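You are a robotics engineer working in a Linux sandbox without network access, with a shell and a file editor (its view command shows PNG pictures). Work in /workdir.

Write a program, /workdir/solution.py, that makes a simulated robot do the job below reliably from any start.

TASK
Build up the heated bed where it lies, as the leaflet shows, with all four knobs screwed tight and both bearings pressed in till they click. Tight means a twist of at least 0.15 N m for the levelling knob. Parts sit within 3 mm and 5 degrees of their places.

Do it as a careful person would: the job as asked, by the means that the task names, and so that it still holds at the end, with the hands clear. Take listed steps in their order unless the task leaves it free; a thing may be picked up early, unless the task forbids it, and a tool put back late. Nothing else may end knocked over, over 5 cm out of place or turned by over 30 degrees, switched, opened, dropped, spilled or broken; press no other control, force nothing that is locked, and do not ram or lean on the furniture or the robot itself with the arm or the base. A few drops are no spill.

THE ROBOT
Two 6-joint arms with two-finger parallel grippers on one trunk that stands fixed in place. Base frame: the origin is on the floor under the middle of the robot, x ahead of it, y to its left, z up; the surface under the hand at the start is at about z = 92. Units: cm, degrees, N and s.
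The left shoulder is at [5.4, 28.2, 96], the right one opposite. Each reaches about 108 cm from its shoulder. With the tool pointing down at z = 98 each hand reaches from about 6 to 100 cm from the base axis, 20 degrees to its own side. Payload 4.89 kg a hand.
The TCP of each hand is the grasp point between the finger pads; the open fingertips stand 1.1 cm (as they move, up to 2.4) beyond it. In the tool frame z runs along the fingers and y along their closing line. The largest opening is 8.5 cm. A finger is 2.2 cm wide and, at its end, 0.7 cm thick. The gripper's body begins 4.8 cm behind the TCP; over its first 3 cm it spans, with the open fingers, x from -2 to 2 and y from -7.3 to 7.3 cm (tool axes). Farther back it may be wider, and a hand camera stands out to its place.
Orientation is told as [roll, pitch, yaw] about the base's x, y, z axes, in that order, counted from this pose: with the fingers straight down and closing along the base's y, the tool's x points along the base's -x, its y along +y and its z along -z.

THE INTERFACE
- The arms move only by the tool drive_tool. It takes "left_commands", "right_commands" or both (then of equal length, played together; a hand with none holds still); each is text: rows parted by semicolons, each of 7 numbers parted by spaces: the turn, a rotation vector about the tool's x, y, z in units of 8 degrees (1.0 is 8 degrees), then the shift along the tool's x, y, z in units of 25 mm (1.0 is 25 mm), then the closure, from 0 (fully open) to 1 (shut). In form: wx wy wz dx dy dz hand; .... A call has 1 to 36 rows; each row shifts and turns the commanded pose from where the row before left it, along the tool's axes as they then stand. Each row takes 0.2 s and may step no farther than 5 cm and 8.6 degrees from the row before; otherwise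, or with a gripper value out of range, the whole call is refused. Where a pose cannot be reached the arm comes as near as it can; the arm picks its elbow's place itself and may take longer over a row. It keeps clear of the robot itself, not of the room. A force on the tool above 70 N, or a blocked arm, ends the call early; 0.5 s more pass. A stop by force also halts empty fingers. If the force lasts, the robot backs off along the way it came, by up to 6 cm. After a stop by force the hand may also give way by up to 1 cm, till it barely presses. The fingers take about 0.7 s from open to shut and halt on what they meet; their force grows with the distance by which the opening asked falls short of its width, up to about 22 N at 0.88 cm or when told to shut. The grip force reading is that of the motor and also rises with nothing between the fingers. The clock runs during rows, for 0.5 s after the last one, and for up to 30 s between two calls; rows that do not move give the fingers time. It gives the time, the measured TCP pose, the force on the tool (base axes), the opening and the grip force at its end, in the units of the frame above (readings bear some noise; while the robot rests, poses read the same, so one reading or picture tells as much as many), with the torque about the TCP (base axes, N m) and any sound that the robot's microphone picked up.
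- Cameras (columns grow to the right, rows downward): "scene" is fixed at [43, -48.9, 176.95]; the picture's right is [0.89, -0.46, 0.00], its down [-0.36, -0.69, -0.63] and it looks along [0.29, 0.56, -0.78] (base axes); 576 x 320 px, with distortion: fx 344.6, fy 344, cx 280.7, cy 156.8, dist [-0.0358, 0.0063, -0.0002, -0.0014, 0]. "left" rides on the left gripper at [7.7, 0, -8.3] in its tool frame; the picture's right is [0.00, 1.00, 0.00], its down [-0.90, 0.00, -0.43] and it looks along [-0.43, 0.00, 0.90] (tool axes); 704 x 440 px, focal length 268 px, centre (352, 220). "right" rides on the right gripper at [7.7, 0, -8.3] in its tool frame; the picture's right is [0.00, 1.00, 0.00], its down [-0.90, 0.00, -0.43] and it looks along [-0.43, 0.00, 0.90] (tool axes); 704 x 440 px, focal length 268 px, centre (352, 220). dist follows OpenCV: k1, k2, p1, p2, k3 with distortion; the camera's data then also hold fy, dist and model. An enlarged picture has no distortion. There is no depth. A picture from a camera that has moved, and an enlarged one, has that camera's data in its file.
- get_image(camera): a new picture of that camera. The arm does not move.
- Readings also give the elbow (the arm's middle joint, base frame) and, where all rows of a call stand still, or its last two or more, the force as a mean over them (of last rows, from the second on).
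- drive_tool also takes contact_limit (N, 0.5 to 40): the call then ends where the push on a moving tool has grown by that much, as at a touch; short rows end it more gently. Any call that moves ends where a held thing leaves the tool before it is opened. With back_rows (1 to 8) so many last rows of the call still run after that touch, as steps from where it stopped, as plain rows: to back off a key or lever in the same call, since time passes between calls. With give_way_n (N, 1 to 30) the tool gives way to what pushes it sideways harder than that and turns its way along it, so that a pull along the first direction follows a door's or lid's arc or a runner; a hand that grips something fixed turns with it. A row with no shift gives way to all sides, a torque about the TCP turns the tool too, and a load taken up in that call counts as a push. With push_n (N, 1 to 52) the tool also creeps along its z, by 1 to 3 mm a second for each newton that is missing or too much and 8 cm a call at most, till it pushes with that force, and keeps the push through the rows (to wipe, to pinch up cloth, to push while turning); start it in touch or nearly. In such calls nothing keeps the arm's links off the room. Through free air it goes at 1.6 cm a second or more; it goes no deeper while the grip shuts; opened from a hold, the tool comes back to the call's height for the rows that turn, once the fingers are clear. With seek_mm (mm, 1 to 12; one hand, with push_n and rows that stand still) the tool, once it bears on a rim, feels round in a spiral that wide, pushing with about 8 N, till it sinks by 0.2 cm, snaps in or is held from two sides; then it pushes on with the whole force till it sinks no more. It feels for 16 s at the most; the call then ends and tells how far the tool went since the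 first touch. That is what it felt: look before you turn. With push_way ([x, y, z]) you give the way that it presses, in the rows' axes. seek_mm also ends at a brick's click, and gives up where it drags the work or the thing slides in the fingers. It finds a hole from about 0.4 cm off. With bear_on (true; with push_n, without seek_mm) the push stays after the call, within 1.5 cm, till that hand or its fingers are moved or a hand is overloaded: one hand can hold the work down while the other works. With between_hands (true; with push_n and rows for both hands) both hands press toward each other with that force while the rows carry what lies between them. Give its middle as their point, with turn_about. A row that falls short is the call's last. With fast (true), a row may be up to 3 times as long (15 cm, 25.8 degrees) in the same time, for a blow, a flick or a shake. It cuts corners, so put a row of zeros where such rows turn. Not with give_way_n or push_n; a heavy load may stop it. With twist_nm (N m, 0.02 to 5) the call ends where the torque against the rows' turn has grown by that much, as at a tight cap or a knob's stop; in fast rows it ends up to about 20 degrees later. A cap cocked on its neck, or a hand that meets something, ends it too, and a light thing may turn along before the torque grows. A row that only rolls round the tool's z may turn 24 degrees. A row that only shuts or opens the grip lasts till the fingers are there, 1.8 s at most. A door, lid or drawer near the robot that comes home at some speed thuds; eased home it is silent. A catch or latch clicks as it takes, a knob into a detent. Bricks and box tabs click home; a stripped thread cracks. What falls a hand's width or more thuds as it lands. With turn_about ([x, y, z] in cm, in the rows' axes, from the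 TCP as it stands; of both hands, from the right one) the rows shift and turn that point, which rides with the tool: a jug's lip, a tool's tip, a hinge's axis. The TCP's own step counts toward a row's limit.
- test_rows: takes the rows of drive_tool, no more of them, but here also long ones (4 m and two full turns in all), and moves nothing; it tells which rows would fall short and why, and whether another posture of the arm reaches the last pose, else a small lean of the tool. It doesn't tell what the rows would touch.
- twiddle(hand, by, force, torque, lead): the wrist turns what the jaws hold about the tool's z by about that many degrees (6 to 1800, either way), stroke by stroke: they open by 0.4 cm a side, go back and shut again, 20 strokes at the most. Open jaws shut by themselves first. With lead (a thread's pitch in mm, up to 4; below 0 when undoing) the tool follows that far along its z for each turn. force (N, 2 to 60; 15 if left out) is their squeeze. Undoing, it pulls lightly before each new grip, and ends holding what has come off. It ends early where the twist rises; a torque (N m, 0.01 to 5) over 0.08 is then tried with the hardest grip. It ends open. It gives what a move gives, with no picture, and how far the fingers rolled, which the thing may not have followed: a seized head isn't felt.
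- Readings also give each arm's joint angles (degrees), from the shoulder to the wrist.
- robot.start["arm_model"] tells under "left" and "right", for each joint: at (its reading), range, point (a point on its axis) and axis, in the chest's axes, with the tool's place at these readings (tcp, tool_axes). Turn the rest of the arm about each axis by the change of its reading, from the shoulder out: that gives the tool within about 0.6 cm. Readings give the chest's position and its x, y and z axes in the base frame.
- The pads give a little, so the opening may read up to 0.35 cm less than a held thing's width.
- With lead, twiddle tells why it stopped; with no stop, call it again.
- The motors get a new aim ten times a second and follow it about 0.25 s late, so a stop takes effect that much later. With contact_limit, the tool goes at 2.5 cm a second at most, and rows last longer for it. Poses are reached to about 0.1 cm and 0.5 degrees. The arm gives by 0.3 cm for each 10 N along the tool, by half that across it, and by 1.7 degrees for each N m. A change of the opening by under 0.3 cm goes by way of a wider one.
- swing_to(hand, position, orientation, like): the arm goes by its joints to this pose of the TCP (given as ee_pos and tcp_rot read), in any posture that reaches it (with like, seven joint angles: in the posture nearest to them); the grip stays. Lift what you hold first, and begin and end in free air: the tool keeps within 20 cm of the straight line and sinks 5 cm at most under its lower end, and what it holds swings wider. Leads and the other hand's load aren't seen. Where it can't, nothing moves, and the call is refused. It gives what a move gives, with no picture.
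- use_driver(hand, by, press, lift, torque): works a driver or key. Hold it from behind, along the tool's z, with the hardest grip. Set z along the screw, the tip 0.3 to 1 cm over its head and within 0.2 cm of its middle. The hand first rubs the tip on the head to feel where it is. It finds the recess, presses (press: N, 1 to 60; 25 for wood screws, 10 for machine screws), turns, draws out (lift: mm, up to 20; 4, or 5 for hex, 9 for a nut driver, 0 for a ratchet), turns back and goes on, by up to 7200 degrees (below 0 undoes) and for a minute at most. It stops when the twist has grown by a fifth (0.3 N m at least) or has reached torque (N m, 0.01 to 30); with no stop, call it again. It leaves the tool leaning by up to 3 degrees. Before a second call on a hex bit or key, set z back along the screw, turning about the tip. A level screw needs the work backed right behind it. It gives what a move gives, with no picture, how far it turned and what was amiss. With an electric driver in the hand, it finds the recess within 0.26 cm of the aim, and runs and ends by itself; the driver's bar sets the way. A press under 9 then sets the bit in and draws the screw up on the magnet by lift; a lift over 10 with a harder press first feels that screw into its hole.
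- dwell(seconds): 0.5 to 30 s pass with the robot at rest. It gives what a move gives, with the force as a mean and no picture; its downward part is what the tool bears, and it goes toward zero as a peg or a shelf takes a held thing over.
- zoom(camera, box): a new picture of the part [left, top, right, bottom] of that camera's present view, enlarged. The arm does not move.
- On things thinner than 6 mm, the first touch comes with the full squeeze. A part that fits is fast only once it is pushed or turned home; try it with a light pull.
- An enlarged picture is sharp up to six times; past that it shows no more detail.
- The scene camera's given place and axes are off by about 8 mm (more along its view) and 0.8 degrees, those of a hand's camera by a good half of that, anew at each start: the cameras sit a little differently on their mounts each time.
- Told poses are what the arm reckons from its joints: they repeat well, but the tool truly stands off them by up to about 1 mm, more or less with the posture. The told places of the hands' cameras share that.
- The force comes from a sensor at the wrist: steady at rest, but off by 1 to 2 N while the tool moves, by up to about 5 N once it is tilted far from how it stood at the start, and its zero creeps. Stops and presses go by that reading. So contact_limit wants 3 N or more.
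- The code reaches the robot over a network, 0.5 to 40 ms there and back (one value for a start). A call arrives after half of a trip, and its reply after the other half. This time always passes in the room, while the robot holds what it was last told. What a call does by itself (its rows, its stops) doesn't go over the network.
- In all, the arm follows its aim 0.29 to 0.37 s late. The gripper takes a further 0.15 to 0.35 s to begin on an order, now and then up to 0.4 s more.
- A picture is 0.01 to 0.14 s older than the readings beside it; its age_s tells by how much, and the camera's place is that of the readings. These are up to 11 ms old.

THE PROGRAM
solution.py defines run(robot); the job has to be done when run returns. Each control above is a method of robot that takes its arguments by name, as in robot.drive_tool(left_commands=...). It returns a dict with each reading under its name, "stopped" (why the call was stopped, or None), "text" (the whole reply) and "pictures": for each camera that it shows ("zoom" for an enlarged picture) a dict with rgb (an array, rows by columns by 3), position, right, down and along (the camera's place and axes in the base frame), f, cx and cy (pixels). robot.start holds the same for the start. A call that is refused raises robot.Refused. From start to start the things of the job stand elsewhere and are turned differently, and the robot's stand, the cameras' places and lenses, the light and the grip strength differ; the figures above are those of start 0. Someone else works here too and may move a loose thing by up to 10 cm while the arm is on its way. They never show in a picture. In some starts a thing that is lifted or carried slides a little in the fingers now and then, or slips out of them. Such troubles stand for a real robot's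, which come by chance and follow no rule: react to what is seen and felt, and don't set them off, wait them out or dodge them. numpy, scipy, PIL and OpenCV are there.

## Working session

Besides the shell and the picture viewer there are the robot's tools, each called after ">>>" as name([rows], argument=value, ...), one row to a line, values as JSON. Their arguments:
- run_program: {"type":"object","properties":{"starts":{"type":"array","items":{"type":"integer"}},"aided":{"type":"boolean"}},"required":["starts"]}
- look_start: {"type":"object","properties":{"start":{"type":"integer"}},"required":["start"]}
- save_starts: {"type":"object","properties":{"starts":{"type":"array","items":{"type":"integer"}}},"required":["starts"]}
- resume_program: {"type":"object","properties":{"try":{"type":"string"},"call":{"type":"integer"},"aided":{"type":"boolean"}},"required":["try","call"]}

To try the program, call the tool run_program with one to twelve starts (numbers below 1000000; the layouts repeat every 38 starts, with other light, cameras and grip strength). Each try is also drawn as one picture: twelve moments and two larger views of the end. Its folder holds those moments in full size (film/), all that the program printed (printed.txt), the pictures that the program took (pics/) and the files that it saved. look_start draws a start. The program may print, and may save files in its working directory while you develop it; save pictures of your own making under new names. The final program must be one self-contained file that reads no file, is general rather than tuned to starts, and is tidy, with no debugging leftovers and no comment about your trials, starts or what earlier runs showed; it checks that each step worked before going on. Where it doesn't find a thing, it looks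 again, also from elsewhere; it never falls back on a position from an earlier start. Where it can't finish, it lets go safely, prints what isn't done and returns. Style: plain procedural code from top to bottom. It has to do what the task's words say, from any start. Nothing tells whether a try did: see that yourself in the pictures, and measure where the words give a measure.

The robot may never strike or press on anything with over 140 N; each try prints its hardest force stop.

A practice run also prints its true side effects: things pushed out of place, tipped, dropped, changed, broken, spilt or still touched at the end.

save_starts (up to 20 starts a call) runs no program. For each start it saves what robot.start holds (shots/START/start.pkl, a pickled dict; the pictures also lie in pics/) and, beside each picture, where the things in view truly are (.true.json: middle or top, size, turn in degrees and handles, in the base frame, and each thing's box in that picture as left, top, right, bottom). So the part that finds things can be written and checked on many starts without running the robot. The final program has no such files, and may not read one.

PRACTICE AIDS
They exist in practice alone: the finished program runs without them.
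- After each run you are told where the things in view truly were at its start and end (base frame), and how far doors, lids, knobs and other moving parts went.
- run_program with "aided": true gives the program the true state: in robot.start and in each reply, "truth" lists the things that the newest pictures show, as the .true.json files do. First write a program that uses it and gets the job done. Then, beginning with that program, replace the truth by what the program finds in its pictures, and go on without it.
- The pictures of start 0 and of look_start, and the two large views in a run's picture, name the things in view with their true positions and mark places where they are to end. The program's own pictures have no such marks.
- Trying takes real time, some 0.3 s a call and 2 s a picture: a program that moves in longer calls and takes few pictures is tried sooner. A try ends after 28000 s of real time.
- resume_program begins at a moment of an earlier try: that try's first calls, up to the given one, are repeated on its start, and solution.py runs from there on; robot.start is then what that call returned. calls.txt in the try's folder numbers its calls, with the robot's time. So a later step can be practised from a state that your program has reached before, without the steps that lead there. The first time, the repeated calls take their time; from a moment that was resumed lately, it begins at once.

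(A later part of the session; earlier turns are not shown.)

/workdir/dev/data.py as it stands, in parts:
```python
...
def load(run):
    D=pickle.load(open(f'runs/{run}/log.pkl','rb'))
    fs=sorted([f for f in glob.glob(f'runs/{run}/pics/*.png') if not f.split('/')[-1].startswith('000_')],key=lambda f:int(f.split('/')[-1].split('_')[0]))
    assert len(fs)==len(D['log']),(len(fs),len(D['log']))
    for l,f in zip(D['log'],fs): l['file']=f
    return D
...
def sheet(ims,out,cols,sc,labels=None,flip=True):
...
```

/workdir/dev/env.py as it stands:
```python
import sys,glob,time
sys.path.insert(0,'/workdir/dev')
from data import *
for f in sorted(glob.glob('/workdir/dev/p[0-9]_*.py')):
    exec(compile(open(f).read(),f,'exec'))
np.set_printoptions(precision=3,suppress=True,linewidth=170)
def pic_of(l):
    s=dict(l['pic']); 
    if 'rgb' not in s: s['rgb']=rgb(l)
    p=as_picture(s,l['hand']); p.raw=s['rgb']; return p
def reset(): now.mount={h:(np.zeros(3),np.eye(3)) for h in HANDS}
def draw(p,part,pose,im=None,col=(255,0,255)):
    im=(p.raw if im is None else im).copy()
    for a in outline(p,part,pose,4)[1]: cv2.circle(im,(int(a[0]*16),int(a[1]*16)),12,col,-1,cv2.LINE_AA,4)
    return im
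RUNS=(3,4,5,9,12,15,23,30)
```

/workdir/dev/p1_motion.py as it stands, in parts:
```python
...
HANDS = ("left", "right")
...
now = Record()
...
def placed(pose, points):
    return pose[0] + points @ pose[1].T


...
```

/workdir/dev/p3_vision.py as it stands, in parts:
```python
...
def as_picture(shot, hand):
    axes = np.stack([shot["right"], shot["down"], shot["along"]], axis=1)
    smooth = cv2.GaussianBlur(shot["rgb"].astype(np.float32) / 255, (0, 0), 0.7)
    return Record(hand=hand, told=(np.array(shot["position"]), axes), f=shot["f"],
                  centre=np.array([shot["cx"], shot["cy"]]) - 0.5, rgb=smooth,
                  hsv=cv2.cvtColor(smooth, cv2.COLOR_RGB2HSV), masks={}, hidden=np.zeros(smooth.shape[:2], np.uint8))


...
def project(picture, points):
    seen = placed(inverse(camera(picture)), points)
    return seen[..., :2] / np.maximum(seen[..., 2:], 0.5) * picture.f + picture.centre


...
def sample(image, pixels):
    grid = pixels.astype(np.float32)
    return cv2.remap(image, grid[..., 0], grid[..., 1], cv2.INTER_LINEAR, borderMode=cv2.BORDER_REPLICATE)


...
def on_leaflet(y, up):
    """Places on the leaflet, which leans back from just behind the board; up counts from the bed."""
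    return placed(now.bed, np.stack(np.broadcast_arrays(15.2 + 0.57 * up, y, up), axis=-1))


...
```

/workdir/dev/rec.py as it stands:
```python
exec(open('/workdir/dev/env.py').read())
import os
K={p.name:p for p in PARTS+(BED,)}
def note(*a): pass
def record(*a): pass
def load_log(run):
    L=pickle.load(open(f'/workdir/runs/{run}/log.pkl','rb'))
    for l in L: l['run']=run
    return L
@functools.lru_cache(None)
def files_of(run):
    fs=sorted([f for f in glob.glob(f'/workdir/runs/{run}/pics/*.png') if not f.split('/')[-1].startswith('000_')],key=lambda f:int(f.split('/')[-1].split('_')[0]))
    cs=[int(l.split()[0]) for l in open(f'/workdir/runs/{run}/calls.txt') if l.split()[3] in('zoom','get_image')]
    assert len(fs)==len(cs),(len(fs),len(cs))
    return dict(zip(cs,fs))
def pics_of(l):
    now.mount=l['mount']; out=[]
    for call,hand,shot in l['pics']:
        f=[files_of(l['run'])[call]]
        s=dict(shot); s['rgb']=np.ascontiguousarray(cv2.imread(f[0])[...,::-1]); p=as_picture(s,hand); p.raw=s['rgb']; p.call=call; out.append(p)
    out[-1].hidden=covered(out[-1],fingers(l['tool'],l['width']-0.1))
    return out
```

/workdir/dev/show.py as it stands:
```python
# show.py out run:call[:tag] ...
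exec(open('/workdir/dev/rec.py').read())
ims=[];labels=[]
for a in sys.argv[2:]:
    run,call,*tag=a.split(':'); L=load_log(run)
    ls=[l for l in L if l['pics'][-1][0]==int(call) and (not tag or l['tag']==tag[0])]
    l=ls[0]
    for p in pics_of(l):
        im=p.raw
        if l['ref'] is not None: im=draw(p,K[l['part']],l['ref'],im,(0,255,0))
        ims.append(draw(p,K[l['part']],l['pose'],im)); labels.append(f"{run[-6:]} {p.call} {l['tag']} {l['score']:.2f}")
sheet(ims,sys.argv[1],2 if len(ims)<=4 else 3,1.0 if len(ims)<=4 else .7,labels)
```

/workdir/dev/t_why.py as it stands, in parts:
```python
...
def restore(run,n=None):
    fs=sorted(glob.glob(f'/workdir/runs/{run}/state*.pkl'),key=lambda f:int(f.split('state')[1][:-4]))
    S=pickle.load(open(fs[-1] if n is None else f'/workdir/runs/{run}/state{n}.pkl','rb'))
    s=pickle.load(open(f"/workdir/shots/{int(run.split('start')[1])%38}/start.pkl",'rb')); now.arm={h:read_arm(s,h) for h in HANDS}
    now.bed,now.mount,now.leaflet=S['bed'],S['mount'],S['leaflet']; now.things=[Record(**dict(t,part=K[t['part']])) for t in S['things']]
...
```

View /workdir/tmp_zone.png

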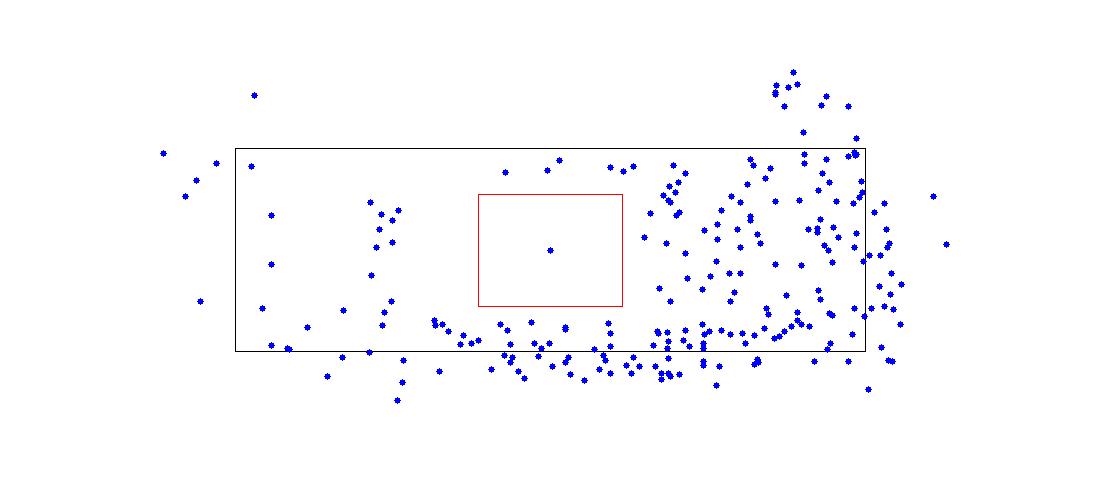

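```bash
cd /workdir && python - <<'E'
exec(open('/workdir/dev/rec.py').read())
F=files_of('016_start19')
cs=[c for c in F if 605<c<650]; print(cs)
ims=[cv2.imread(F[c])[...,::-1] for c in cs if c in (626,628,630,632,635,636,638,640)][:6] 
cs2=[c for c in cs if c>622][:9]
ims=[cv2.resize(cv2.imread(F[c])[...,::-1],(704,440)) for c in cs2]
sheet(ims,'tmp_a.png',3,0.66,cs2)
E
```

```text
[606, 608, 611, 613, 615, 617, 620, 622, 624, 626, 628, 630, 633, 635, 636, 638, 640, 645, 647]
```

View /workdir/tmp_a.png

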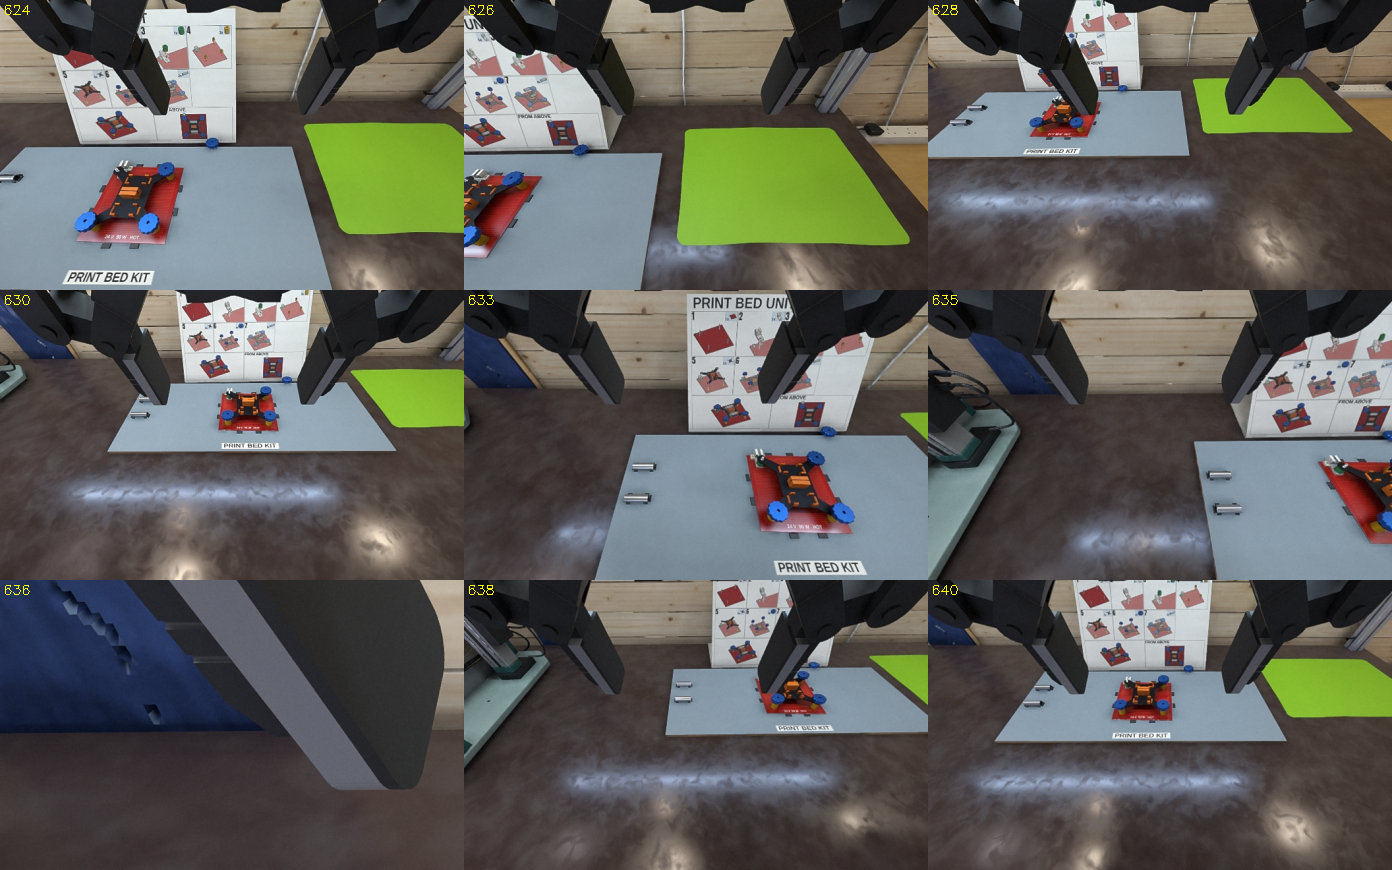

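```bash
cd /workdir && for f in runs/01[3-6]_start*/log.txt; do awk -v F=$f '/took/{t=$1; c=$2; w=$0} /INJECTED/{inj=$2} /TROUBLE the .* is not in the fingers/{ if($2!=inj) print F, "took", t, c, "->", $1, $2, $5, $6}' $f; done; grep -v "stroke\|twists" runs/016_start6/log.txt | cut -c1-170 | sed -n '/INJECTED/,$p' | head -40
```

```text
runs/013_start12/log.txt took 1027 c620 -> 1027 c620 linear bearing
runs/013_start12/log.txt took 1050 c635 -> 1096 c669 linear bearing
runs/013_start22/log.txt took 1315 c897 -> 1331 c909 linear bearing
runs/013_start22/log.txt took 1390 c984 -> 1390 c984 linear bearing
runs/013_start23/log.txt took 107 c70 -> 107 c70 cable bracket
runs/013_start5/log.txt took 1117 c699 -> 1120 c701 linear bearing
runs/013_start9/log.txt took 335 c210 -> 340 c213 levelling knob
runs/014_start0/log.txt took 129 c93 -> 134 c96 cable bracket
runs/014_start0/log.txt took 154 c107 -> 154 c107 cable bracket
runs/014_start0/log.txt took 713 c441 -> 718 c444 levelling knob
runs/014_start24/log.txt took 70 c53 -> 70 c53 cable bracket
runs/014_start7/log.txt took 288 c179 -> 290 c180 carriage plate
runs/016_start10/log.txt took 374 c235 -> 379 c238 carriage plate
runs/016_start10/log.txt took 1503 c1006 -> 1508 c1009 linear bearing
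runs/016_start19/log.txt took 418 c270 -> 419 c271 levelling knob
runs/016_start21/log.txt took 143 c103 -> 150 c106 cable bracket
    76 c56 INJECTED drop cable bracket bed xy [0.41 0.39 3.67]
    76 c56 TROUBLE the cable bracket is not in the fingers
    86 c61    examine cable br 0.39 true [ 1.67  0.89 -0.11] 0 at [78.57 -2.61 93.89] lean 93.31
    90 c63    examine cable br 0.29 true [0.67 0.54 0.6 ] 0 at [77.57 -2.96 94.6 ] lean 87.31
    96 c66    identify cable br 0.37 true [-11.   -29.82  -0.83] 0 at [ 65.9  -33.32  93.17] lean 140.93
    96 c67    identify cable br 0.64 true [-11.03   3.89  -0.96] 0 at [65.87  0.39 93.04] lean 92.19
    96 c68    identify cable br 0.24 true [15.68 36.85 -1.43] 0 at [92.58 33.35 92.57] lean 88.18
    96 c69    identify cable br 0.34 true [-11.18  36.28  -1.32] 0 at [65.72 32.78 92.68] lean 85.67
    96 c70    identify cable br 0.72 true [-12.16   4.33   1.38] 0 at [64.74  0.83 95.38] lean 88.13
    96 c70 survey car[82 19]0.81 lev[ 89 -34]0.92 lev[ 68 -24]0.91 lev[ 77 -28]0.92 lev[ 74 -39]0.93 lon[ 92 -23]0.95 lon[ 76 -21]0.98 lon[ 85 -14]0.97 sho[ 81 -24]0.97 l
   106 c74    examine cable br 0.51 true [-11.71   3.77   0.21] 0 at [65.19  0.27 94.21] lean 74.95
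   110 c76    examine cable br 0.53 true [-11.16   3.11  -1.22] 0 at [65.74 -0.39 92.78] lean 97.15
   116 c79    identify cable br 0.33 true [15.87 37.35 -0.42] 0 at [92.77 33.85 93.58] lean 33.08
   116 c80    identify cable br 0.25 true [-9.42  1.37 -2.19] 0 at [67.48 -2.13 91.81] lean 18.73
   116 c81    identify cable br 0.00 true [-10.72   6.94   2.23] 0 at [66.18  3.44 96.23] lean 22.33
   116 c82    identify cable br 0.00 true [-10.66   1.46  -0.15] 0 at [66.24 -2.04 93.85] lean 90.33
   116 c83    identify cable br 0.00 true [-10.72   4.     2.18] 0 at [66.18  0.5  96.18] lean 29.45
   116 c84    identify cable br 0.00 true [-10.73   8.22   2.46] 0 at [66.17  4.72 96.46] lean 22.25
   116 c85    identify cable br 0.06 true [-0.19 36.24 -0.71] 0 at [76.71 32.74 93.29] lean 24.05
   116 c86    identify cable br 0.00 true [ -0.36 -19.95  -1.37] 0 at [ 76.54 -23.45  92.63] lean 8.07
   124 c89    identify cable br 0.00 true [30.96 24.59  0.66] 0 at [107.86  21.09  94.66] lean 90.00
   124 c90    identify cable br 0.42 true [15.01 37.68 -1.41] 0 at [91.91 34.18 92.59] lean 76.36
   124 c91    identify cable br 0.04 true [ 0.85 35.64  0.21] 0 at [77.75 32.14 94.21] lean 38.12
   124 c92    identify cable br 0.08 true [ 7.3  35.45  0.42] 0 at [84.2  31.95 94.42] lean 24.64
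   124 c93    identify cable br 0.30 true [ 0.8  13.54 -0.12] 0 at [77.7  10.04 93.88] lean 126.34
   124 c94    identify cable br 0.42 true [17.76 23.93  1.33] 0 at [94.66 20.43 95.33] lean 22.31
   124 c95    identify cable br 0.66 true [19.45 22.67 -0.68] 0 at [96.35 19.17 93.32] lean 89.31
   124 c96    identify cable br 0.62 true [-7.63 82.16 -0.36] 0 at [69.27 78.66 93.64] lean 33.15
   132 c99    identify cable br 0.61 true [-17.99  83.16  -1.39] 0 at [58.91 79.66 92.61] lean 87.52
   132 c100    identify cable br 0.40 true [-12.27  36.21  -0.25] 0 at [64.63 32.71 93.75] lean 57.52
   132 c101    identify cable br 0.63 true [-18.23  81.73  -0.36] 0 at [58.67 78.23 93.64] lean 27.66
   132 c102    identify cable br 0.26 true [13.08 38.26 -4.28] 0 at [89.98 34.76 89.72] lean 99.68
   132 c103    identify cable br 0.03 true [-32.5    3.1   -0.84] 0 at [44.4  -0.4  93.16] lean 144.93
   132 c104    identify cable br 0.21 true [ 0.25 13.59  0.69] 0 at [77.15 10.09 94.69] lean 149.56
   132 c105    identify cable br 0.00 true [-10.34 -18.51   1.09] 0 at [ 66.56 -22.01  95.09] lean 20.92
   132 c106    identify cable br 0.48 true [-14.59  83.18  -1.24] 0 at [62.31 79.68 92.76] lean 20.40
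   139 c109    identify cable br 0.17 true [  6.91 -28.03  -3.25] 0 at [ 83.81 -31.53  90.75] lean 37.20
   139 c110    identify cable br 0.50 true [-10.96  36.03  -1.37] 0 at [65.94 32.53 92.63] lean 90.10
   139 c111    identify cable br 0.00 true [  5.54 -21.19   0.62] 0 at [ 82.44 -24.69  94.62] lean 5.19
   139 c112    identify cable br 0.50 true [-11.07 -29.17  -1.5 ] 0 at [ 65.83 -32.67  92.5 ] lean 87.07
```

```bash
cd /workdir && python dev/show.py tmp_a.png 016_start6:61 016_start6:67 016_start6:70 && grep -v "stroke\|twists" runs/016_start10/log.txt | cut -c1-170 | sed -n '/INJECTED drop linear/,$p' | grep -v identify | head -30;  grep -v "stroke\|twists" runs/016_start33/log.txt | cut -c1-170 | sed -n '/INJECTED drop linear/,$p' | grep -v identify | head -20
```

```text
  1467 c985 INJECTED drop linear bearing bed xy [-2.9  14.33  3.82]
  1467 c985 TROUBLE the linear bearing is not in the fingers
  1476 c990    examine linear b 0.36 true [-2.25 -4.44  6.83] 14 at [ 79.35  20.46 100.53] lean 0.42
  1481 c992    examine linear b 0.54 true [ 0.36 -0.46 -1.33] 14 at [81.96 24.44 92.37] lean 0.32
  1486 c996 survey lin[89 36]0.81 lin[82 25]0.96
  1493 c1000    examine linear b 0.87 true [-0.04 -0.02 -0.07] 14 at [81.56 24.88 93.63] lean 1.07
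  1493 c1000 plan linear bearing direct left 0.03 tilt 0 0
  1497 c1002    over linear b 0.75 true [-0.03 -0.04 -0.05] 14 d [ 0.02 -0.02 -0.  ] [ 0.   -0.   -0.19]
  1503 c1006    took linear bearing left w 4.49 off [-0.01 -0.01 -0.02]
  1507 c1008    stop: stopped in row 11 (left hand): the held thing left the tool; the commanded pose is now the measured one
  1508 c1009 TROUBLE the linear bearing is not in the fingers
  1517 c1014    examine linear b 0.14 true [-0.52 -6.57  5.79] 11 at [80.68  6.43 99.69] lean 2.70
  1521 c1023 survey lin[89 36]0.81 lin[97 -3]0.62 lin[81 13]0.72
  1531 c1027    examine linear b 0.70 true [-0.07  0.04  0.04] 11 at [81.13 13.04 93.94] lean 0.05
  1531 c1027 TROUBLE no hand can take the linear bearing as it lies
  1563 c1069 survey lin[89 36]0.81 lin[97 -3]0.67 lin[81 13]0.70
  1578 c1074    examine linear b 0.70 true [-0.06  0.04  0.03] 11 at [81.14 13.04 93.93] lean 0.07
  1578 c1074 TROUBLE no hand can take the linear bearing as it lies
  1613 c1116 survey lin[89 36]0.81 lin[81 13]0.70 lin[82 36]0.50 lin[97 -4]0.66
  1629 c1121    examine linear b 0.74 true [-0.05  0.02  0.01] 11 at [81.15 13.02 93.91] lean 0.17
  1629 c1121 TROUBLE no hand can take the linear bearing as it lies
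  1663 c1163 survey lin[89 36]0.81 lin[81 13]0.70 lin[82 36]0.51 lin[97 -4]0.65
  1678 c1168    examine linear b 0.85 true [ 0.02  0.06 -0.11] 10 at [89.12 35.96 93.59] lean 3.22
  1678 c1168 plan linear bearing direct left 0.03 tilt 0 0
  1682 c1170    over linear b 0.84 true [ 0.03  0.03 -0.05] 10 d [ 0.02 -0.01 -0.  ] [ 0.    0.   -0.05]
  1689 c1175    took linear bearing left w 4.52 off [ 0.    0.01 -0.01]
  1694 c1178    held linear b 0.99 true [-0.02  0.07  0.06] 12 SHIFT [ 0.   -0.07  0.03] d [ 0.02  0.   -0.03] [-0.03  0.19  0.13]
  1694 c1179    bed carriage 0.87 true [0.01 0.07 0.05] 0 d [0.09 0.01 0.  ] [-0.  -0.  -0.2]
  1698 c1183    HEARD snap
  1701 c1183    pressed 0.06 snap [3.3, -2.0, 5.1]
  1130 c693 INJECTED drop linear bearing bed xy [3.11 0.   4.82]
  1130 c693 TROUBLE the linear bearing is not in the fingers
  1139 c698    examine linear b 0.16 true [-1.41 -4.69  6.77] 57 at [ 70.79  11.21 100.67] lean 7.66
  1165 c739 survey lin[74 41]0.80 lin[67 41]0.51 lin[80  1]0.51
  1179 c744    examine linear b 0.87 true [ 0.13  0.03 -0.07] 11 at [74.23 40.93 93.63] lean 2.36
  1179 c744 plan linear bearing direct left 0.03 tilt 0 0
  1183 c746    over linear b 0.77 true [ 0.13 -0.01 -0.05] 11 d [ 0.   -0.02 -0.  ] [ 0.    0.   -0.03]
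  1190 c751    took linear bearing left w 4.48 off [-0.01  0.   -0.01]
  1196 c754    held linear b 0.93 true [0.06 0.   0.1 ] 11 SHIFT [ 0.05 -0.    0.01] d [-0.01 -0.   -0.09] [-0.02  0.04  0.08]
  1196 c755    bed carriage 0.92 true [ 0.01 -0.07  0.05] 0 d [ 0.03 -0.07  0.  ] [-0.    0.   -0.38]
  1199 c759    HEARD snap
  1202 c759    pressed 0.11 snap [1.0, 2.4, 7.8]
  1206 c762    seated linear b 0.92 true [ 0.02 -0.04  0.02] 11 d [ 0.   -0.05  0.07] [ 0.37 -0.   -0.06]
  1206 c762 DONE linear bearing
  1232 c803 survey lin[67 41]0.50
  1246 c808    examine linear b 0.37 true [-4.7  25.15 -1.06] 57 at [67.5  41.05 92.84] lean 0.27
  1250 c810    examine linear b 0.31 true [-4.94 25.04 -0.37] 57 at [67.26 40.94 93.53] lean 2.61
  1277 c851 survey lin[67 41]0.51 lin[72 17]0.66
  1290 c856    examine linear b 0.63 true [ 0.05 -0.05  0.1 ] 57 at [72.25 15.85 94.  ] lean 0.77
  1294 c858    examine linear b 0.72 true [ 0.06 -0.06  0.08] 57 at [72.26 15.84 93.98] lean 0.48
```

View /workdir/tmp_a.png

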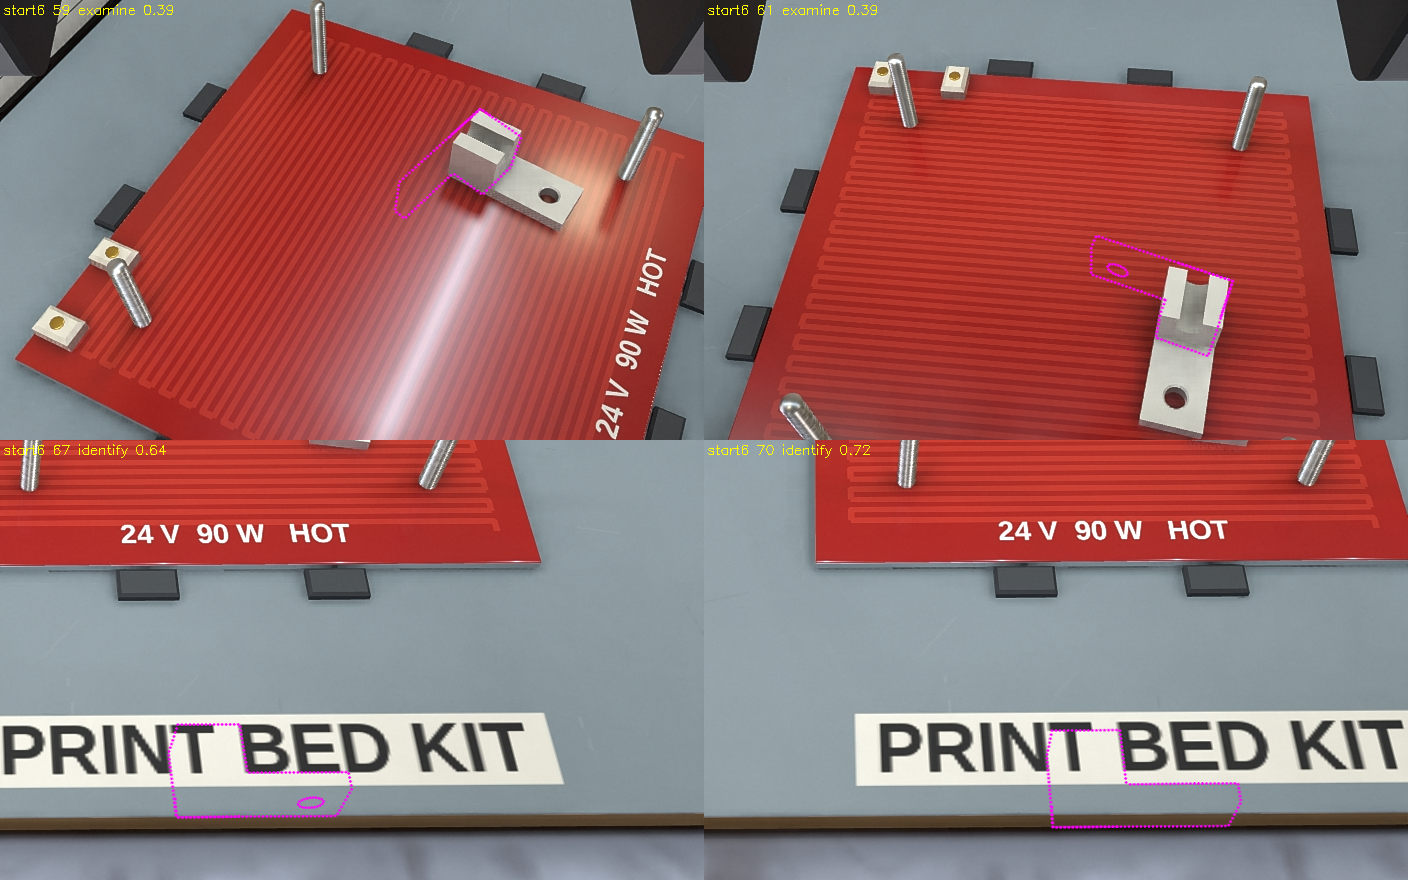

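```bash
cd /workdir && for r in 013_start9:213 014_start0:96 014_start0:444 016_start10:238 016_start21:106 013_start5:701 014_start7:180 014_start24:53 014_start0:107 013_start23:70; do run=${r%:*}; c=${r#*:}; echo "== $r"; grep -B4 -A2 " c$c TROUBLE" runs/$run/log.txt | cut -c1-150; done; cat dev/t_spots.py; ls runs/016_start6/pics | head -5
```

```text
== 013_start9:213
   322 c204 plan levelling knob direct left 0.05 tilt 0 0
   331 c207    over levellin 0.89 true [-0.07 -0.03 -0.  ] 0 d [-0.05 -0.05  0.  ] [ 0.  0. -0.]
   335 c210    took levelling knob left w 3.24 off [-0.02 -0.01 -0.05]
   339 c212    stop: stopped in row 8 (left hand): the held thing left the tool; the commanded pose is now the measured one
   340 c213 TROUBLE the levelling knob is not in the fingers
   354 c219    examine levellin 0.91 true [-0.06 -0.    0.03] 0 at [ 85.54 -23.5   93.63] lean 2.35
   354 c219 plan levelling knob direct right 0.05 tilt 0 0
== 014_start0:96
   118 c86 plan cable bracket direct left 3.05 tilt 0 0
   123 c88    over cable br 0.94 true [-0.06 -0.01  0.01] 0 d [ 0.02 -0.01  0.  ] [ 0.  -0.  -0.2]
   129 c93    took cable bracket left w 3.93 off [ 0.05 -0.04  0.06]
   132 c95    stop: stopped in row 9 (left hand): the held thing left the tool; the commanded pose is now the measured one
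   134 c96 TROUBLE the cable bracket is not in the fingers
   144 c101    examine cable br 0.88 true [-0.07  0.02  0.04] 0 at [72.73 36.62 93.74] lean 0.28
   144 c101 plan cable bracket direct left 2.55 tilt 0 0
== 014_start0:444
   703 c434 plan levelling knob direct right 0.06 tilt 0 0
   706 c436    over levellin 0.87 true [-0.01  0.1   0.  ] 0 d [0.04 0.03 0.  ] [ 0.  0. -0.]
   713 c441    took levelling knob right w 3.24 off [ 0.06  0.04 -0.09]
   717 c443    stop: stopped in row 9 (right hand): the held thing left the tool; the commanded pose is now the measured one
   718 c444 TROUBLE the levelling knob is not in the fingers
   727 c449    examine levellin 0.08 true [ 4.4   5.11 -0.53] 0 at [74.5   3.01 93.07] lean 37.00
   730 c452    identify levellin 0.89 true [-0.23  0.1   0.07] 0 at [69.87 -2.   93.67] lean 2.85
== 016_start10:238
   363 c228 plan carriage plate direct left 1.12 tilt 0 0
   367 c230    over carriage 0.87 true [ 0.02 -0.    0.05] 0 d [0.01 0.01 0.  ] [ 0.   -0.    0.06]
   374 c235    took carriage plate left w 3.20 off [ 0.04  0.06 -0.08]
   378 c237    stop: stopped in row 11 (left hand): the held thing left the tool; the commanded pose is now the measured one
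   379 c238 TROUBLE the carriage plate is not in the fingers
   389 c243    examine carriage 0.07 true [  3.88 -10.75  -1.13] 0 at [78.48 13.85 92.77] lean 24.01
   392 c246    identify carriage 0.86 true [-0.08 -0.05  0.11] 0 at [74.52 24.55 94.01] lean 0.13
== 016_start21:106
   132 c97 plan cable bracket aside left 3.37 tilt 10 10
   138 c99    over cable br 0.92 true [ 0.08 -0.07  0.  ] 0 d [ 0.04 -0.01  0.  ] [-0.   -0.    0.26]
   143 c103    took cable bracket left w 1.61 off [ 0.03  0.04 -0.03]
   148 c105    stop: stopped in row 18 (left hand): the held thing left the tool; the commanded pose is now the measured one
   150 c106 TROUBLE the cable bracket is not in the fingers
   159 c111    examine cable br 0.04 true [-11.71 -11.72   0.11] 0 at [67.19 10.68 94.11] lean 83.86
   162 c114    identify cable br 0.70 true [-13.43 -25.17  -0.24] 0 at [65.47 -2.77 93.76] lean 79.02
== 013_start5:701
  1107 c692 plan linear bearing direct left 1.71 tilt 10 10
  1110 c694    over linear b 0.96 true [ 0.08  0.06 -0.05] 14 d [ 0.   -0.01 -0.  ] [ 0.   0.  -0.8]
  1117 c699    took linear bearing left w 4.48 off [0.02 0.03 0.08]
  1119 c700    stop: stopped in row 4 (left hand): the held thing left the tool; the commanded pose is now the measured one
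  1120 c701 TROUBLE the linear bearing is not in the fingers
  1126 c705    identify linear b 0.85 true [-0.34 -0.1   0.19] 10 at [83.96 25.9  93.89] lean 1.96
  1126 c705 survey [('linea', [84.0, 26.0], 0.85)]
== 014_start7:180
   278 c172    examine carriage 0.81 true [ 0.1   0.07 -0.02] 0 at [77.4  14.07 93.88] lean 0.55
   278 c172 plan carriage plate direct left 0.09 tilt 0 0
   281 c174    over carriage 0.82 true [0.06 0.06 0.05] 0 d [-0.04 -0.01  0.  ] [0.  0.  0.1]
   288 c179    took carriage plate left w 3.19 off [ 0.05  0.04 -0.02]
   290 c180 TROUBLE the carriage plate is not in the fingers
   291 c181    stop: stopped in row 3 (left hand): the held thing left the tool; the commanded pose is now the measured one
   292 c182    let_go: stopped in row 3 (left hand): the held thing left the tool; the commanded pose is now the measured one
== 014_start24:53
    61 c48    examine cable br 0.90 true [-0.04 -0.    0.05] 0 at [84.26 47.4  92.85] lean 0.39
    61 c48 plan cable bracket direct left 2.78 tilt 0 0
    65 c50    over cable br 0.94 true [-0.01  0.03  0.  ] 0 d [0.02 0.03 0.  ] [ 0.   -0.   -0.23]
    70 c53    took cable bracket left w 1.48 off [-0.03  0.01 -0.23]
    70 c53 TROUBLE the cable bracket is not in the fingers
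    81 c58    examine cable br 0.88 true [ 0.05  0.06 -0.01] 0 at [89.65 47.46 92.79] lean 1.12
    81 c58 plan cable bracket direct left 2.16 tilt 0 0
== 014_start0:107
   144 c101    examine cable br 0.88 true [-0.07  0.02  0.04] 0 at [72.73 36.62 93.74] lean 0.28
   144 c101 plan cable bracket direct left 2.55 tilt 0 0
   148 c103    over cable br 0.95 true [-0.06  0.02  0.  ] 0 d [0.01 0.   0.  ] [-0.   -0.    0.07]
   154 c107    took cable bracket left w 1.47 off [ 0.04  0.02 -0.37]
   154 c107 TROUBLE the cable bracket is not in the fingers
   164 c112    examine cable br 0.83 true [-0.01  0.02  0.04] 0 at [73.69 36.22 93.74] lean 0.46
   164 c112 plan cable bracket direct left 2.70 tilt 0 0
== 013_start23:70
    94 c64    examine cable br 0.77 true [0.03 0.07 0.02] 0 at [47.13  0.07 92.82] lean 1.64
    94 c64 plan cable bracket direct left 0.12 tilt 0 0
   102 c67    over cable br 0.90 true [ 0.06  0.06 -0.  ] 0 d [ 0.02 -0.01  0.  ] [ 0.   -0.   -0.02]
   107 c70    took cable bracket left w 0.00 off [ 0.01 -0.01  0.02]
   107 c70 TROUBLE the cable bracket is not in the fingers
   112 c74    identify carriage 0.76 true [0.06 0.   0.06] 0 at [69.66 24.3  93.96] lean 0.37
   112 c75    identify levellin 0.95 true [-0.14  0.16  0.25] 0 at [ 73.96 -17.14  93.85] lean 2.23
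exec(open('dev/env.py').read())
M=pickle.load(open('dev/mounts.pkl','rb')); ims=[]
COL={'short spacer':(0,255,0),'long spacer':(255,255,0),'carriage plate':(255,128,0),'levelling knob':(0,255,255),'cable bracket':(255,0,255)}
for r in RUNS:
    D=load(f'010_start{r}'); now.mount=M[r]; now.bed=(D['bed'],np.eye(3)); hit={}
    t0=time.time(); info=[]
    for l in D['log']:
        if l['tag']!='survey': continue
        p=pic_of(l); im=p.raw.copy(); b=find_bed(p); false={}
        for part in PARTS[:5]:
            for k,s in enumerate(spots(p,part)):
                T=[t for t in D['truth'] if (t['name']==part.name or part is BRACKET and 'bearing' in t['name']) and np.linalg.norm((s-t['centre'])[:2])<2]
                for t in T: hit.setdefault((t['name'],tuple(t['centre'])),[]).append((k,round(float(np.linalg.norm((s-t['centre'])[:2])),1)))
                if not T: false[part.name[:5]]=false.get(part.name[:5],0)+1
                cv2.circle(im,tuple(project(p,s).astype(int)),10,COL[part.name],1)
        info.append((None if b is None else (b[0]-D['bed'])[:2].round(1).tolist(),false)); ims.append(im)
    print(r,round(time.time()-t0,1),info)
    for t in D['truth']:
        if 'bed' in t['name']: continue
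        h=hit.get((t['name'],tuple(t['centre'])),[])
        if len(h)<2 or t['name'] in('cable bracket','linear bearing') or max(x[1] for x in h)>1.2: print('    ',t['name'],t['centre'],h)
k=int(sys.argv[1]) if sys.argv[1:] else 0
sheet(ims[k*4:k*4+4],'pics/o.png',2,1)
000_left.json
000_left.png
000_right.json
000_right.png
000_scene.json
```

```bash
cd /workdir && cat runs/016_start19/pics/$(ls runs/016_start19/pics | grep json | sed -n 5p) | head -c 900; echo; cat > dev/whole.py <<'E'
exec(open('/workdir/dev/t_why.py').read().split("if __name__")[0])
import json
def whole(run,call):
    f=files_of(run)[call]; j=json.load(open(f[:-4]+'.json'))
    return f,j
E
python - <<'E'
exec(open('/workdir/dev/whole.py').read())
print(whole('016_start19',624))
E
```

```text
{"position": [48.39, 10.04, 127.95], "right": [-0.0005, 1.0, 0.0037], "down": [0.7608, -0.002, 0.649], "along": [0.649, 0.0032, -0.7608], "f": 787.4, "cx": 627.7, "cy": 275.7, "age_s": 0.09}
('/workdir/runs/016_start19/pics/680_right.png', {'position': [58.69, -25.09, 128.04], 'right': [-0.0041, 1.0, -0.0012], 'down': [0.7606, 0.004, 0.6493], 'along': [0.6493, 0.0018, -0.7606], 'f': 268.4, 'cx': 352.0, 'cy': 220.0, 'age_s': 0.091})
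```

```bash
cd /workdir && cat > dev/whole.py <<'E'
exec(open('/workdir/dev/t_why.py').read().split("if __name__")[0])
import json
def shot_of(run,call):
    f=files_of(run)[call]; s=json.load(open(f[:-4]+'.json')); s['rgb']=np.ascontiguousarray(cv2.imread(f)[...,::-1])
    hand='left' if s['position'][1]>now.bed[0][1] else 'right'
    for h in HANDS:
        if h in f: hand=h
    p=as_picture(s,hand); p.raw=s['rgb']; p.call=call; return p
def lookouts_of(run):
    return [int(l.split()[0]) for l in open(f'/workdir/runs/{run}/calls.txt') if l.split()[3]=='get_image']
E
python - <<'E'
exec(open('/workdir/dev/whole.py').read())
ims=[]
for run,calls in (('016_start19',(624,626,633,635)),):
    restore(run)
    for c in calls:
        p=shot_of(run,c); im=cv2.resize(p.raw,None,fx=2,fy=2,interpolation=cv2.INTER_CUBIC)
        for y in np.arange(-19,20,1.):
            for up,col in ((-1.2,(255,0,255)),(5,(0,255,0)),(10,(0,255,0)),(20,(0,255,0))):
                a=project(p,on_leaflet(np.array(y),np.array(up)))*2+.5
                cv2.circle(im,(int(a[0]),int(a[1])),2,col,-1)
            a=project(p,placed(now.bed,np.array([14.5,y,-.3])))*2+.5; cv2.circle(im,(int(a[0]),int(a[1])),1,(255,0,0),-1)
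        ims.append(im)
    print(now.leaflet)
sheet(ims,'tmp_a.png',2,.62,calls)
E
```

```text
{'left': np.float64(21.25), 'right': np.float64(-20.25)}
```

View /workdir/tmp_a.png

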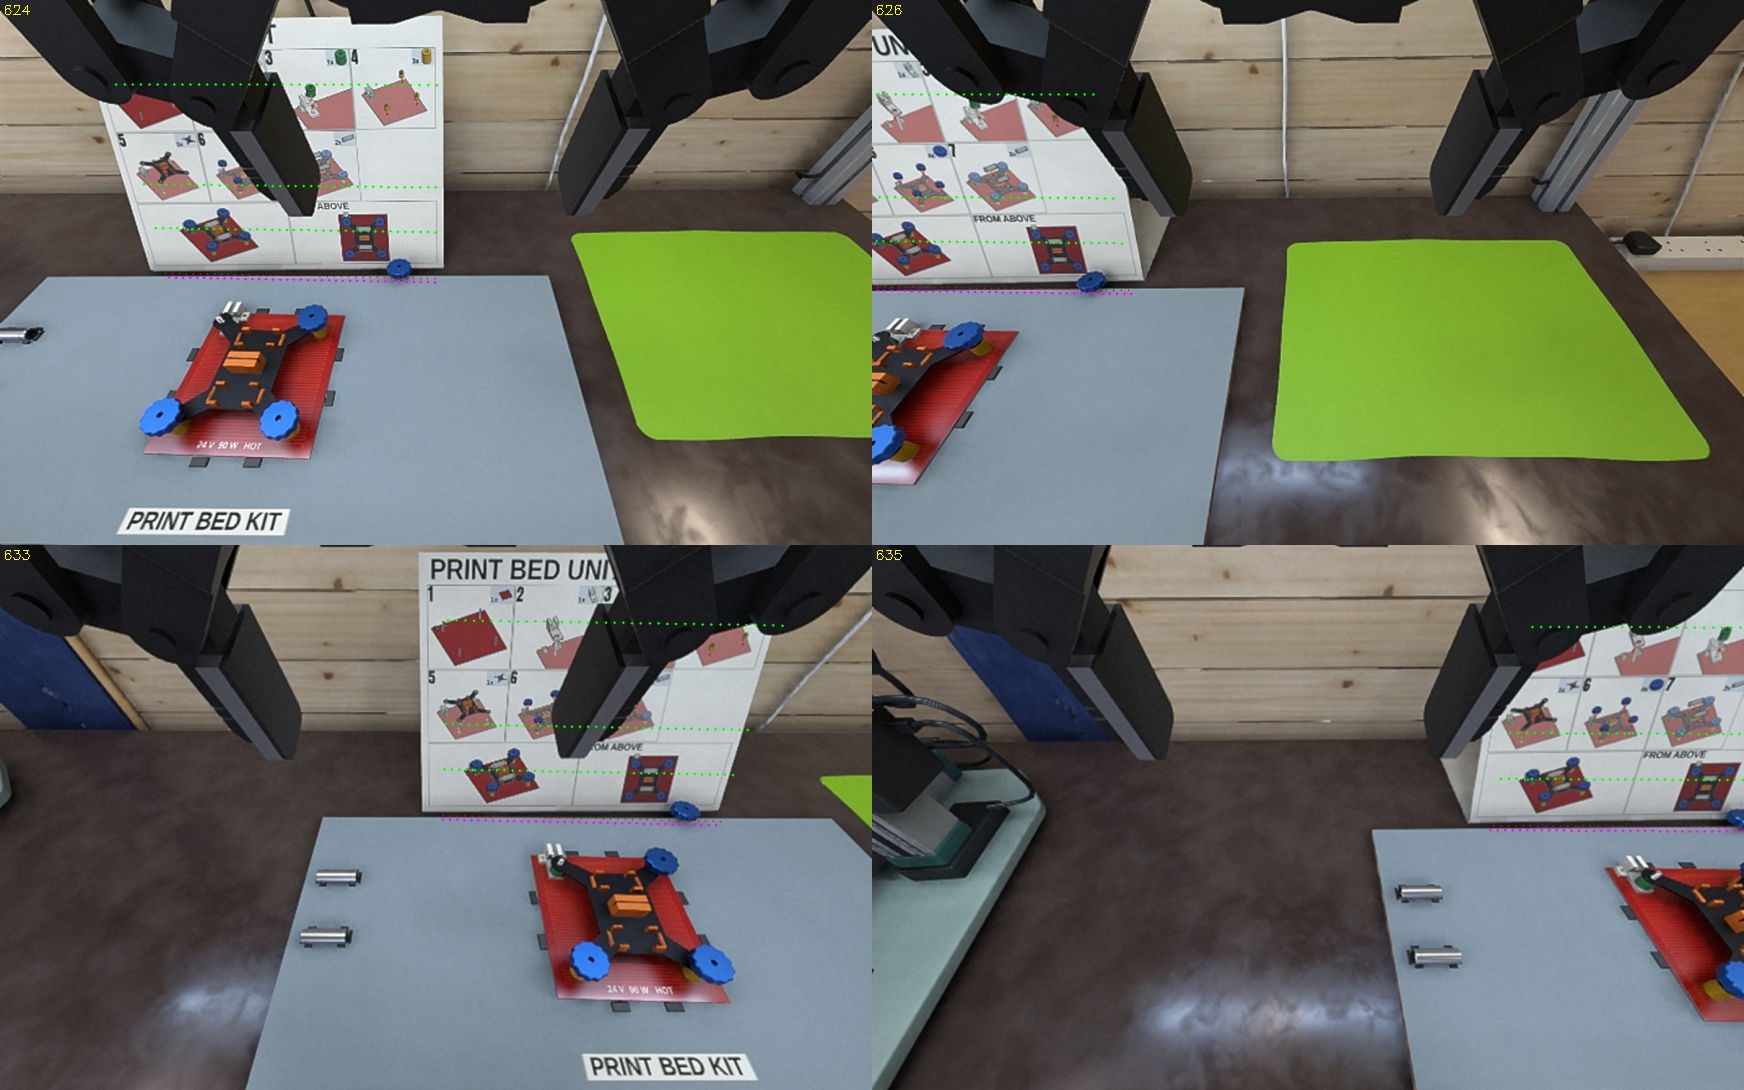

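```bash
cd /workdir && python - <<'E'
exec(open('/workdir/dev/whole.py').read())
import os
seen=set()
for d in sorted(glob.glob('/workdir/runs/01[456]_start*')):
    run=d.split('/')[-1]; n=int(run.split('start')[1])
    if n in seen: continue
    seen.add(n)
    fs=sorted(glob.glob(d+'/state*.pkl'),key=lambda f:int(f.split('state')[1][:-4]))
    restore(run,int(fs[0].split('state')[1][:-4]))
    cs=lookouts_of(run)[1:3]
    P=[shot_of(run,c) for c in cs]
    # plane sweep: foot offset and slope by photo-consistency of two lookouts
    res=[]
    y,up=np.meshgrid(np.arange(-12,12,.2),np.arange(1,9,.2))
    for x0 in np.arange(14.5,20,.1):
        for sl in np.arange(.3,.9,.025):
            pts=now.bed[0]+np.stack([x0+sl*up,y,up],-1)
            a,b=[sample(p.rgb,project(p,pts))[...,1] for p in P]
            res.append((np.corrcoef(a.ravel(),b.ravel())[0,1],x0,sl))
    best=max(res)
    foot=[]
    for p in P:
        x=np.arange(13,22,.1); yy=np.arange(-10,10,.5)
        pts=now.bed[0]*(1,1,0)+np.stack(np.broadcast_arrays(x[None],yy[:,None],92.05),-1)
        v=np.median(sample(p.rgb,project(p,pts)).min(2),0); g=np.gradient(v); foot.append(x[np.argmax(g[5:])+5].round(1))
    print(run,[p.hand for p in P],np.round(best,2),foot,{k:float(v) for k,v in now.leaflet.items()})
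E
```

```text
014_start0 ['left', 'right'] [ 0.97 15.8   0.7 ] [np.float64(16.0), np.float64(16.2)] {'left': 17.25, 'right': -24.25}
014_start1 ['left', 'right'] [ 0.79 15.7   0.3 ] [np.float64(17.2), np.float64(15.7)] {'left': 20.75, 'right': -20.75}
014_start12 ['left', 'right'] [ 0.74 16.8   0.83] [np.float64(16.3), np.float64(16.2)] {'left': 15.75, 'right': -25.75}
014_start14 ['left', 'right'] [ 0.97 14.8   0.83] [np.float64(15.7), np.float64(15.8)] {'left': 20.75, 'right': -20.75}
014_start15 ['left', 'right'] [ 0.93 15.    0.9 ] [np.float64(17.3), np.float64(17.4)] {'left': 20.75, 'right': -20.75}
014_start2 ['left', 'right'] [ 0.79 14.6   0.9 ] [np.float64(15.9), np.float64(16.0)] {'left': 20.75, 'right': -20.75}
014_start21 ['left', 'right'] [ 0.97 15.2   0.83] [np.float64(16.2), np.float64(15.9)] {'left': 28.0, 'right': -13.5}
014_start22 ['left', 'right'] [ 0.89 14.9   0.9 ] [np.float64(16.4), np.float64(16.4)] {'left': 22.5, 'right': -19.0}
014_start24 ['left', 'right'] [ 0.91 16.1   0.88] [np.float64(16.5), np.float64(16.4)] {'left': 19.5, 'right': -22.0}
014_start28 ['left', 'right'] [ 0.92 15.4   0.9 ] [np.float64(16.2), np.float64(16.1)] {'left': 22.0, 'right': -19.5}
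014_start30 ['left', 'right'] [ 0.99 16.    0.7 ] [np.float64(16.4), np.float64(16.2)] {'left': 20.25, 'right': -21.25}
014_start7 ['left', 'right'] [ 0.79 16.1   0.58] [np.float64(16.4), np.float64(16.4)] {'left': 23.0, 'right': -18.25}
015_start10 ['left', 'right'] [ 0.99 16.1   0.63] [np.float64(16.2), np.float64(16.2)] {'left': 20.75, 'right': -20.75}
015_start16 ['left', 'right'] [ 0.92 15.7   0.83] [np.float64(16.1), np.float64(16.0)] {'left': 19.75, 'right': -21.75}
015_start18 ['left', 'right'] [ 0.84 14.7   0.85] [np.float64(15.8), np.float64(17.4)] {'left': 20.75, 'right': -20.75}
015_start19 ['left', 'right'] [ 0.97 16.5   0.75] [np.float64(16.4), np.float64(16.5)] {'left': 21.0, 'right': -20.25}
015_start20 ['left', 'right'] [ 0.94 15.1   0.85] [np.float64(16.0), np.float64(17.4)] {'left': 20.75, 'right': -20.75}
015_start25 ['left', 'right'] [ 0.83 15.5   0.9 ] [np.float64(15.9), np.float64(15.8)] {'left': 20.75, 'right': -20.75}
015_start26 ['left', 'right'] [ 0.92 14.8   0.88] [np.float64(16.0), np.float64(16.0)] {'left': 20.75, 'right': -20.75}
015_start27 ['left', 'right'] [ 0.95 15.    0.88] [np.float64(15.8), np.float64(15.9)] {'left': 20.75, 'right': -20.75}
015_start29 ['left', 'right'] [ 0.86 16.    0.4 ] [np.float64(15.8), np.float64(16.0)] {'left': 20.75, 'right': -20.75}
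015_start31 ['left', 'right'] [ 0.92 15.8   0.78] [np.float64(16.2), np.float64(16.3)] {'left': 20.0, 'right': -21.5}
015_start6 ['left', 'right'] [ 0.99 15.7   0.63] [np.float64(16.0), np.float64(15.8)] {'left': 20.75, 'right': -20.75}
015_start8 ['left', 'right'] [ 0.8 15.4  0.3] [np.float64(15.9), np.float64(16.1)] {'left': 21.0, 'right': -20.75}
016_start32 ['left', 'right'] [ 1.  15.9  0.6] [np.float64(16.4), np.float64(16.3)] {'left': 21.5, 'right': -20.0}
016_start33 ['left', 'right'] [ 0.97 15.7   0.63] [np.float64(16.3), np.float64(16.3)] {'left': 22.0, 'right': -19.5}
016_start34 ['left', 'right'] [ 0.98 15.8   0.7 ] [np.float64(16.0), np.float64(16.0)] {'left': 23.75, 'right': -18.0}
016_start35 ['left', 'right'] [ 1.   16.4   0.58] [np.float64(16.5), np.float64(16.6)] {'left': 25.25, 'right': -16.0}
016_start36 ['left', 'right'] [ 0.89 15.4   0.9 ] [np.float64(15.8), np.float64(16.1)] {'left': 20.75, 'right': -20.75}
016_start37 ['left', 'right'] [ 0.9 14.8  0.9] [np.float64(15.9), np.float64(15.9)] {'left': 20.75, 'right': -20.75}
```

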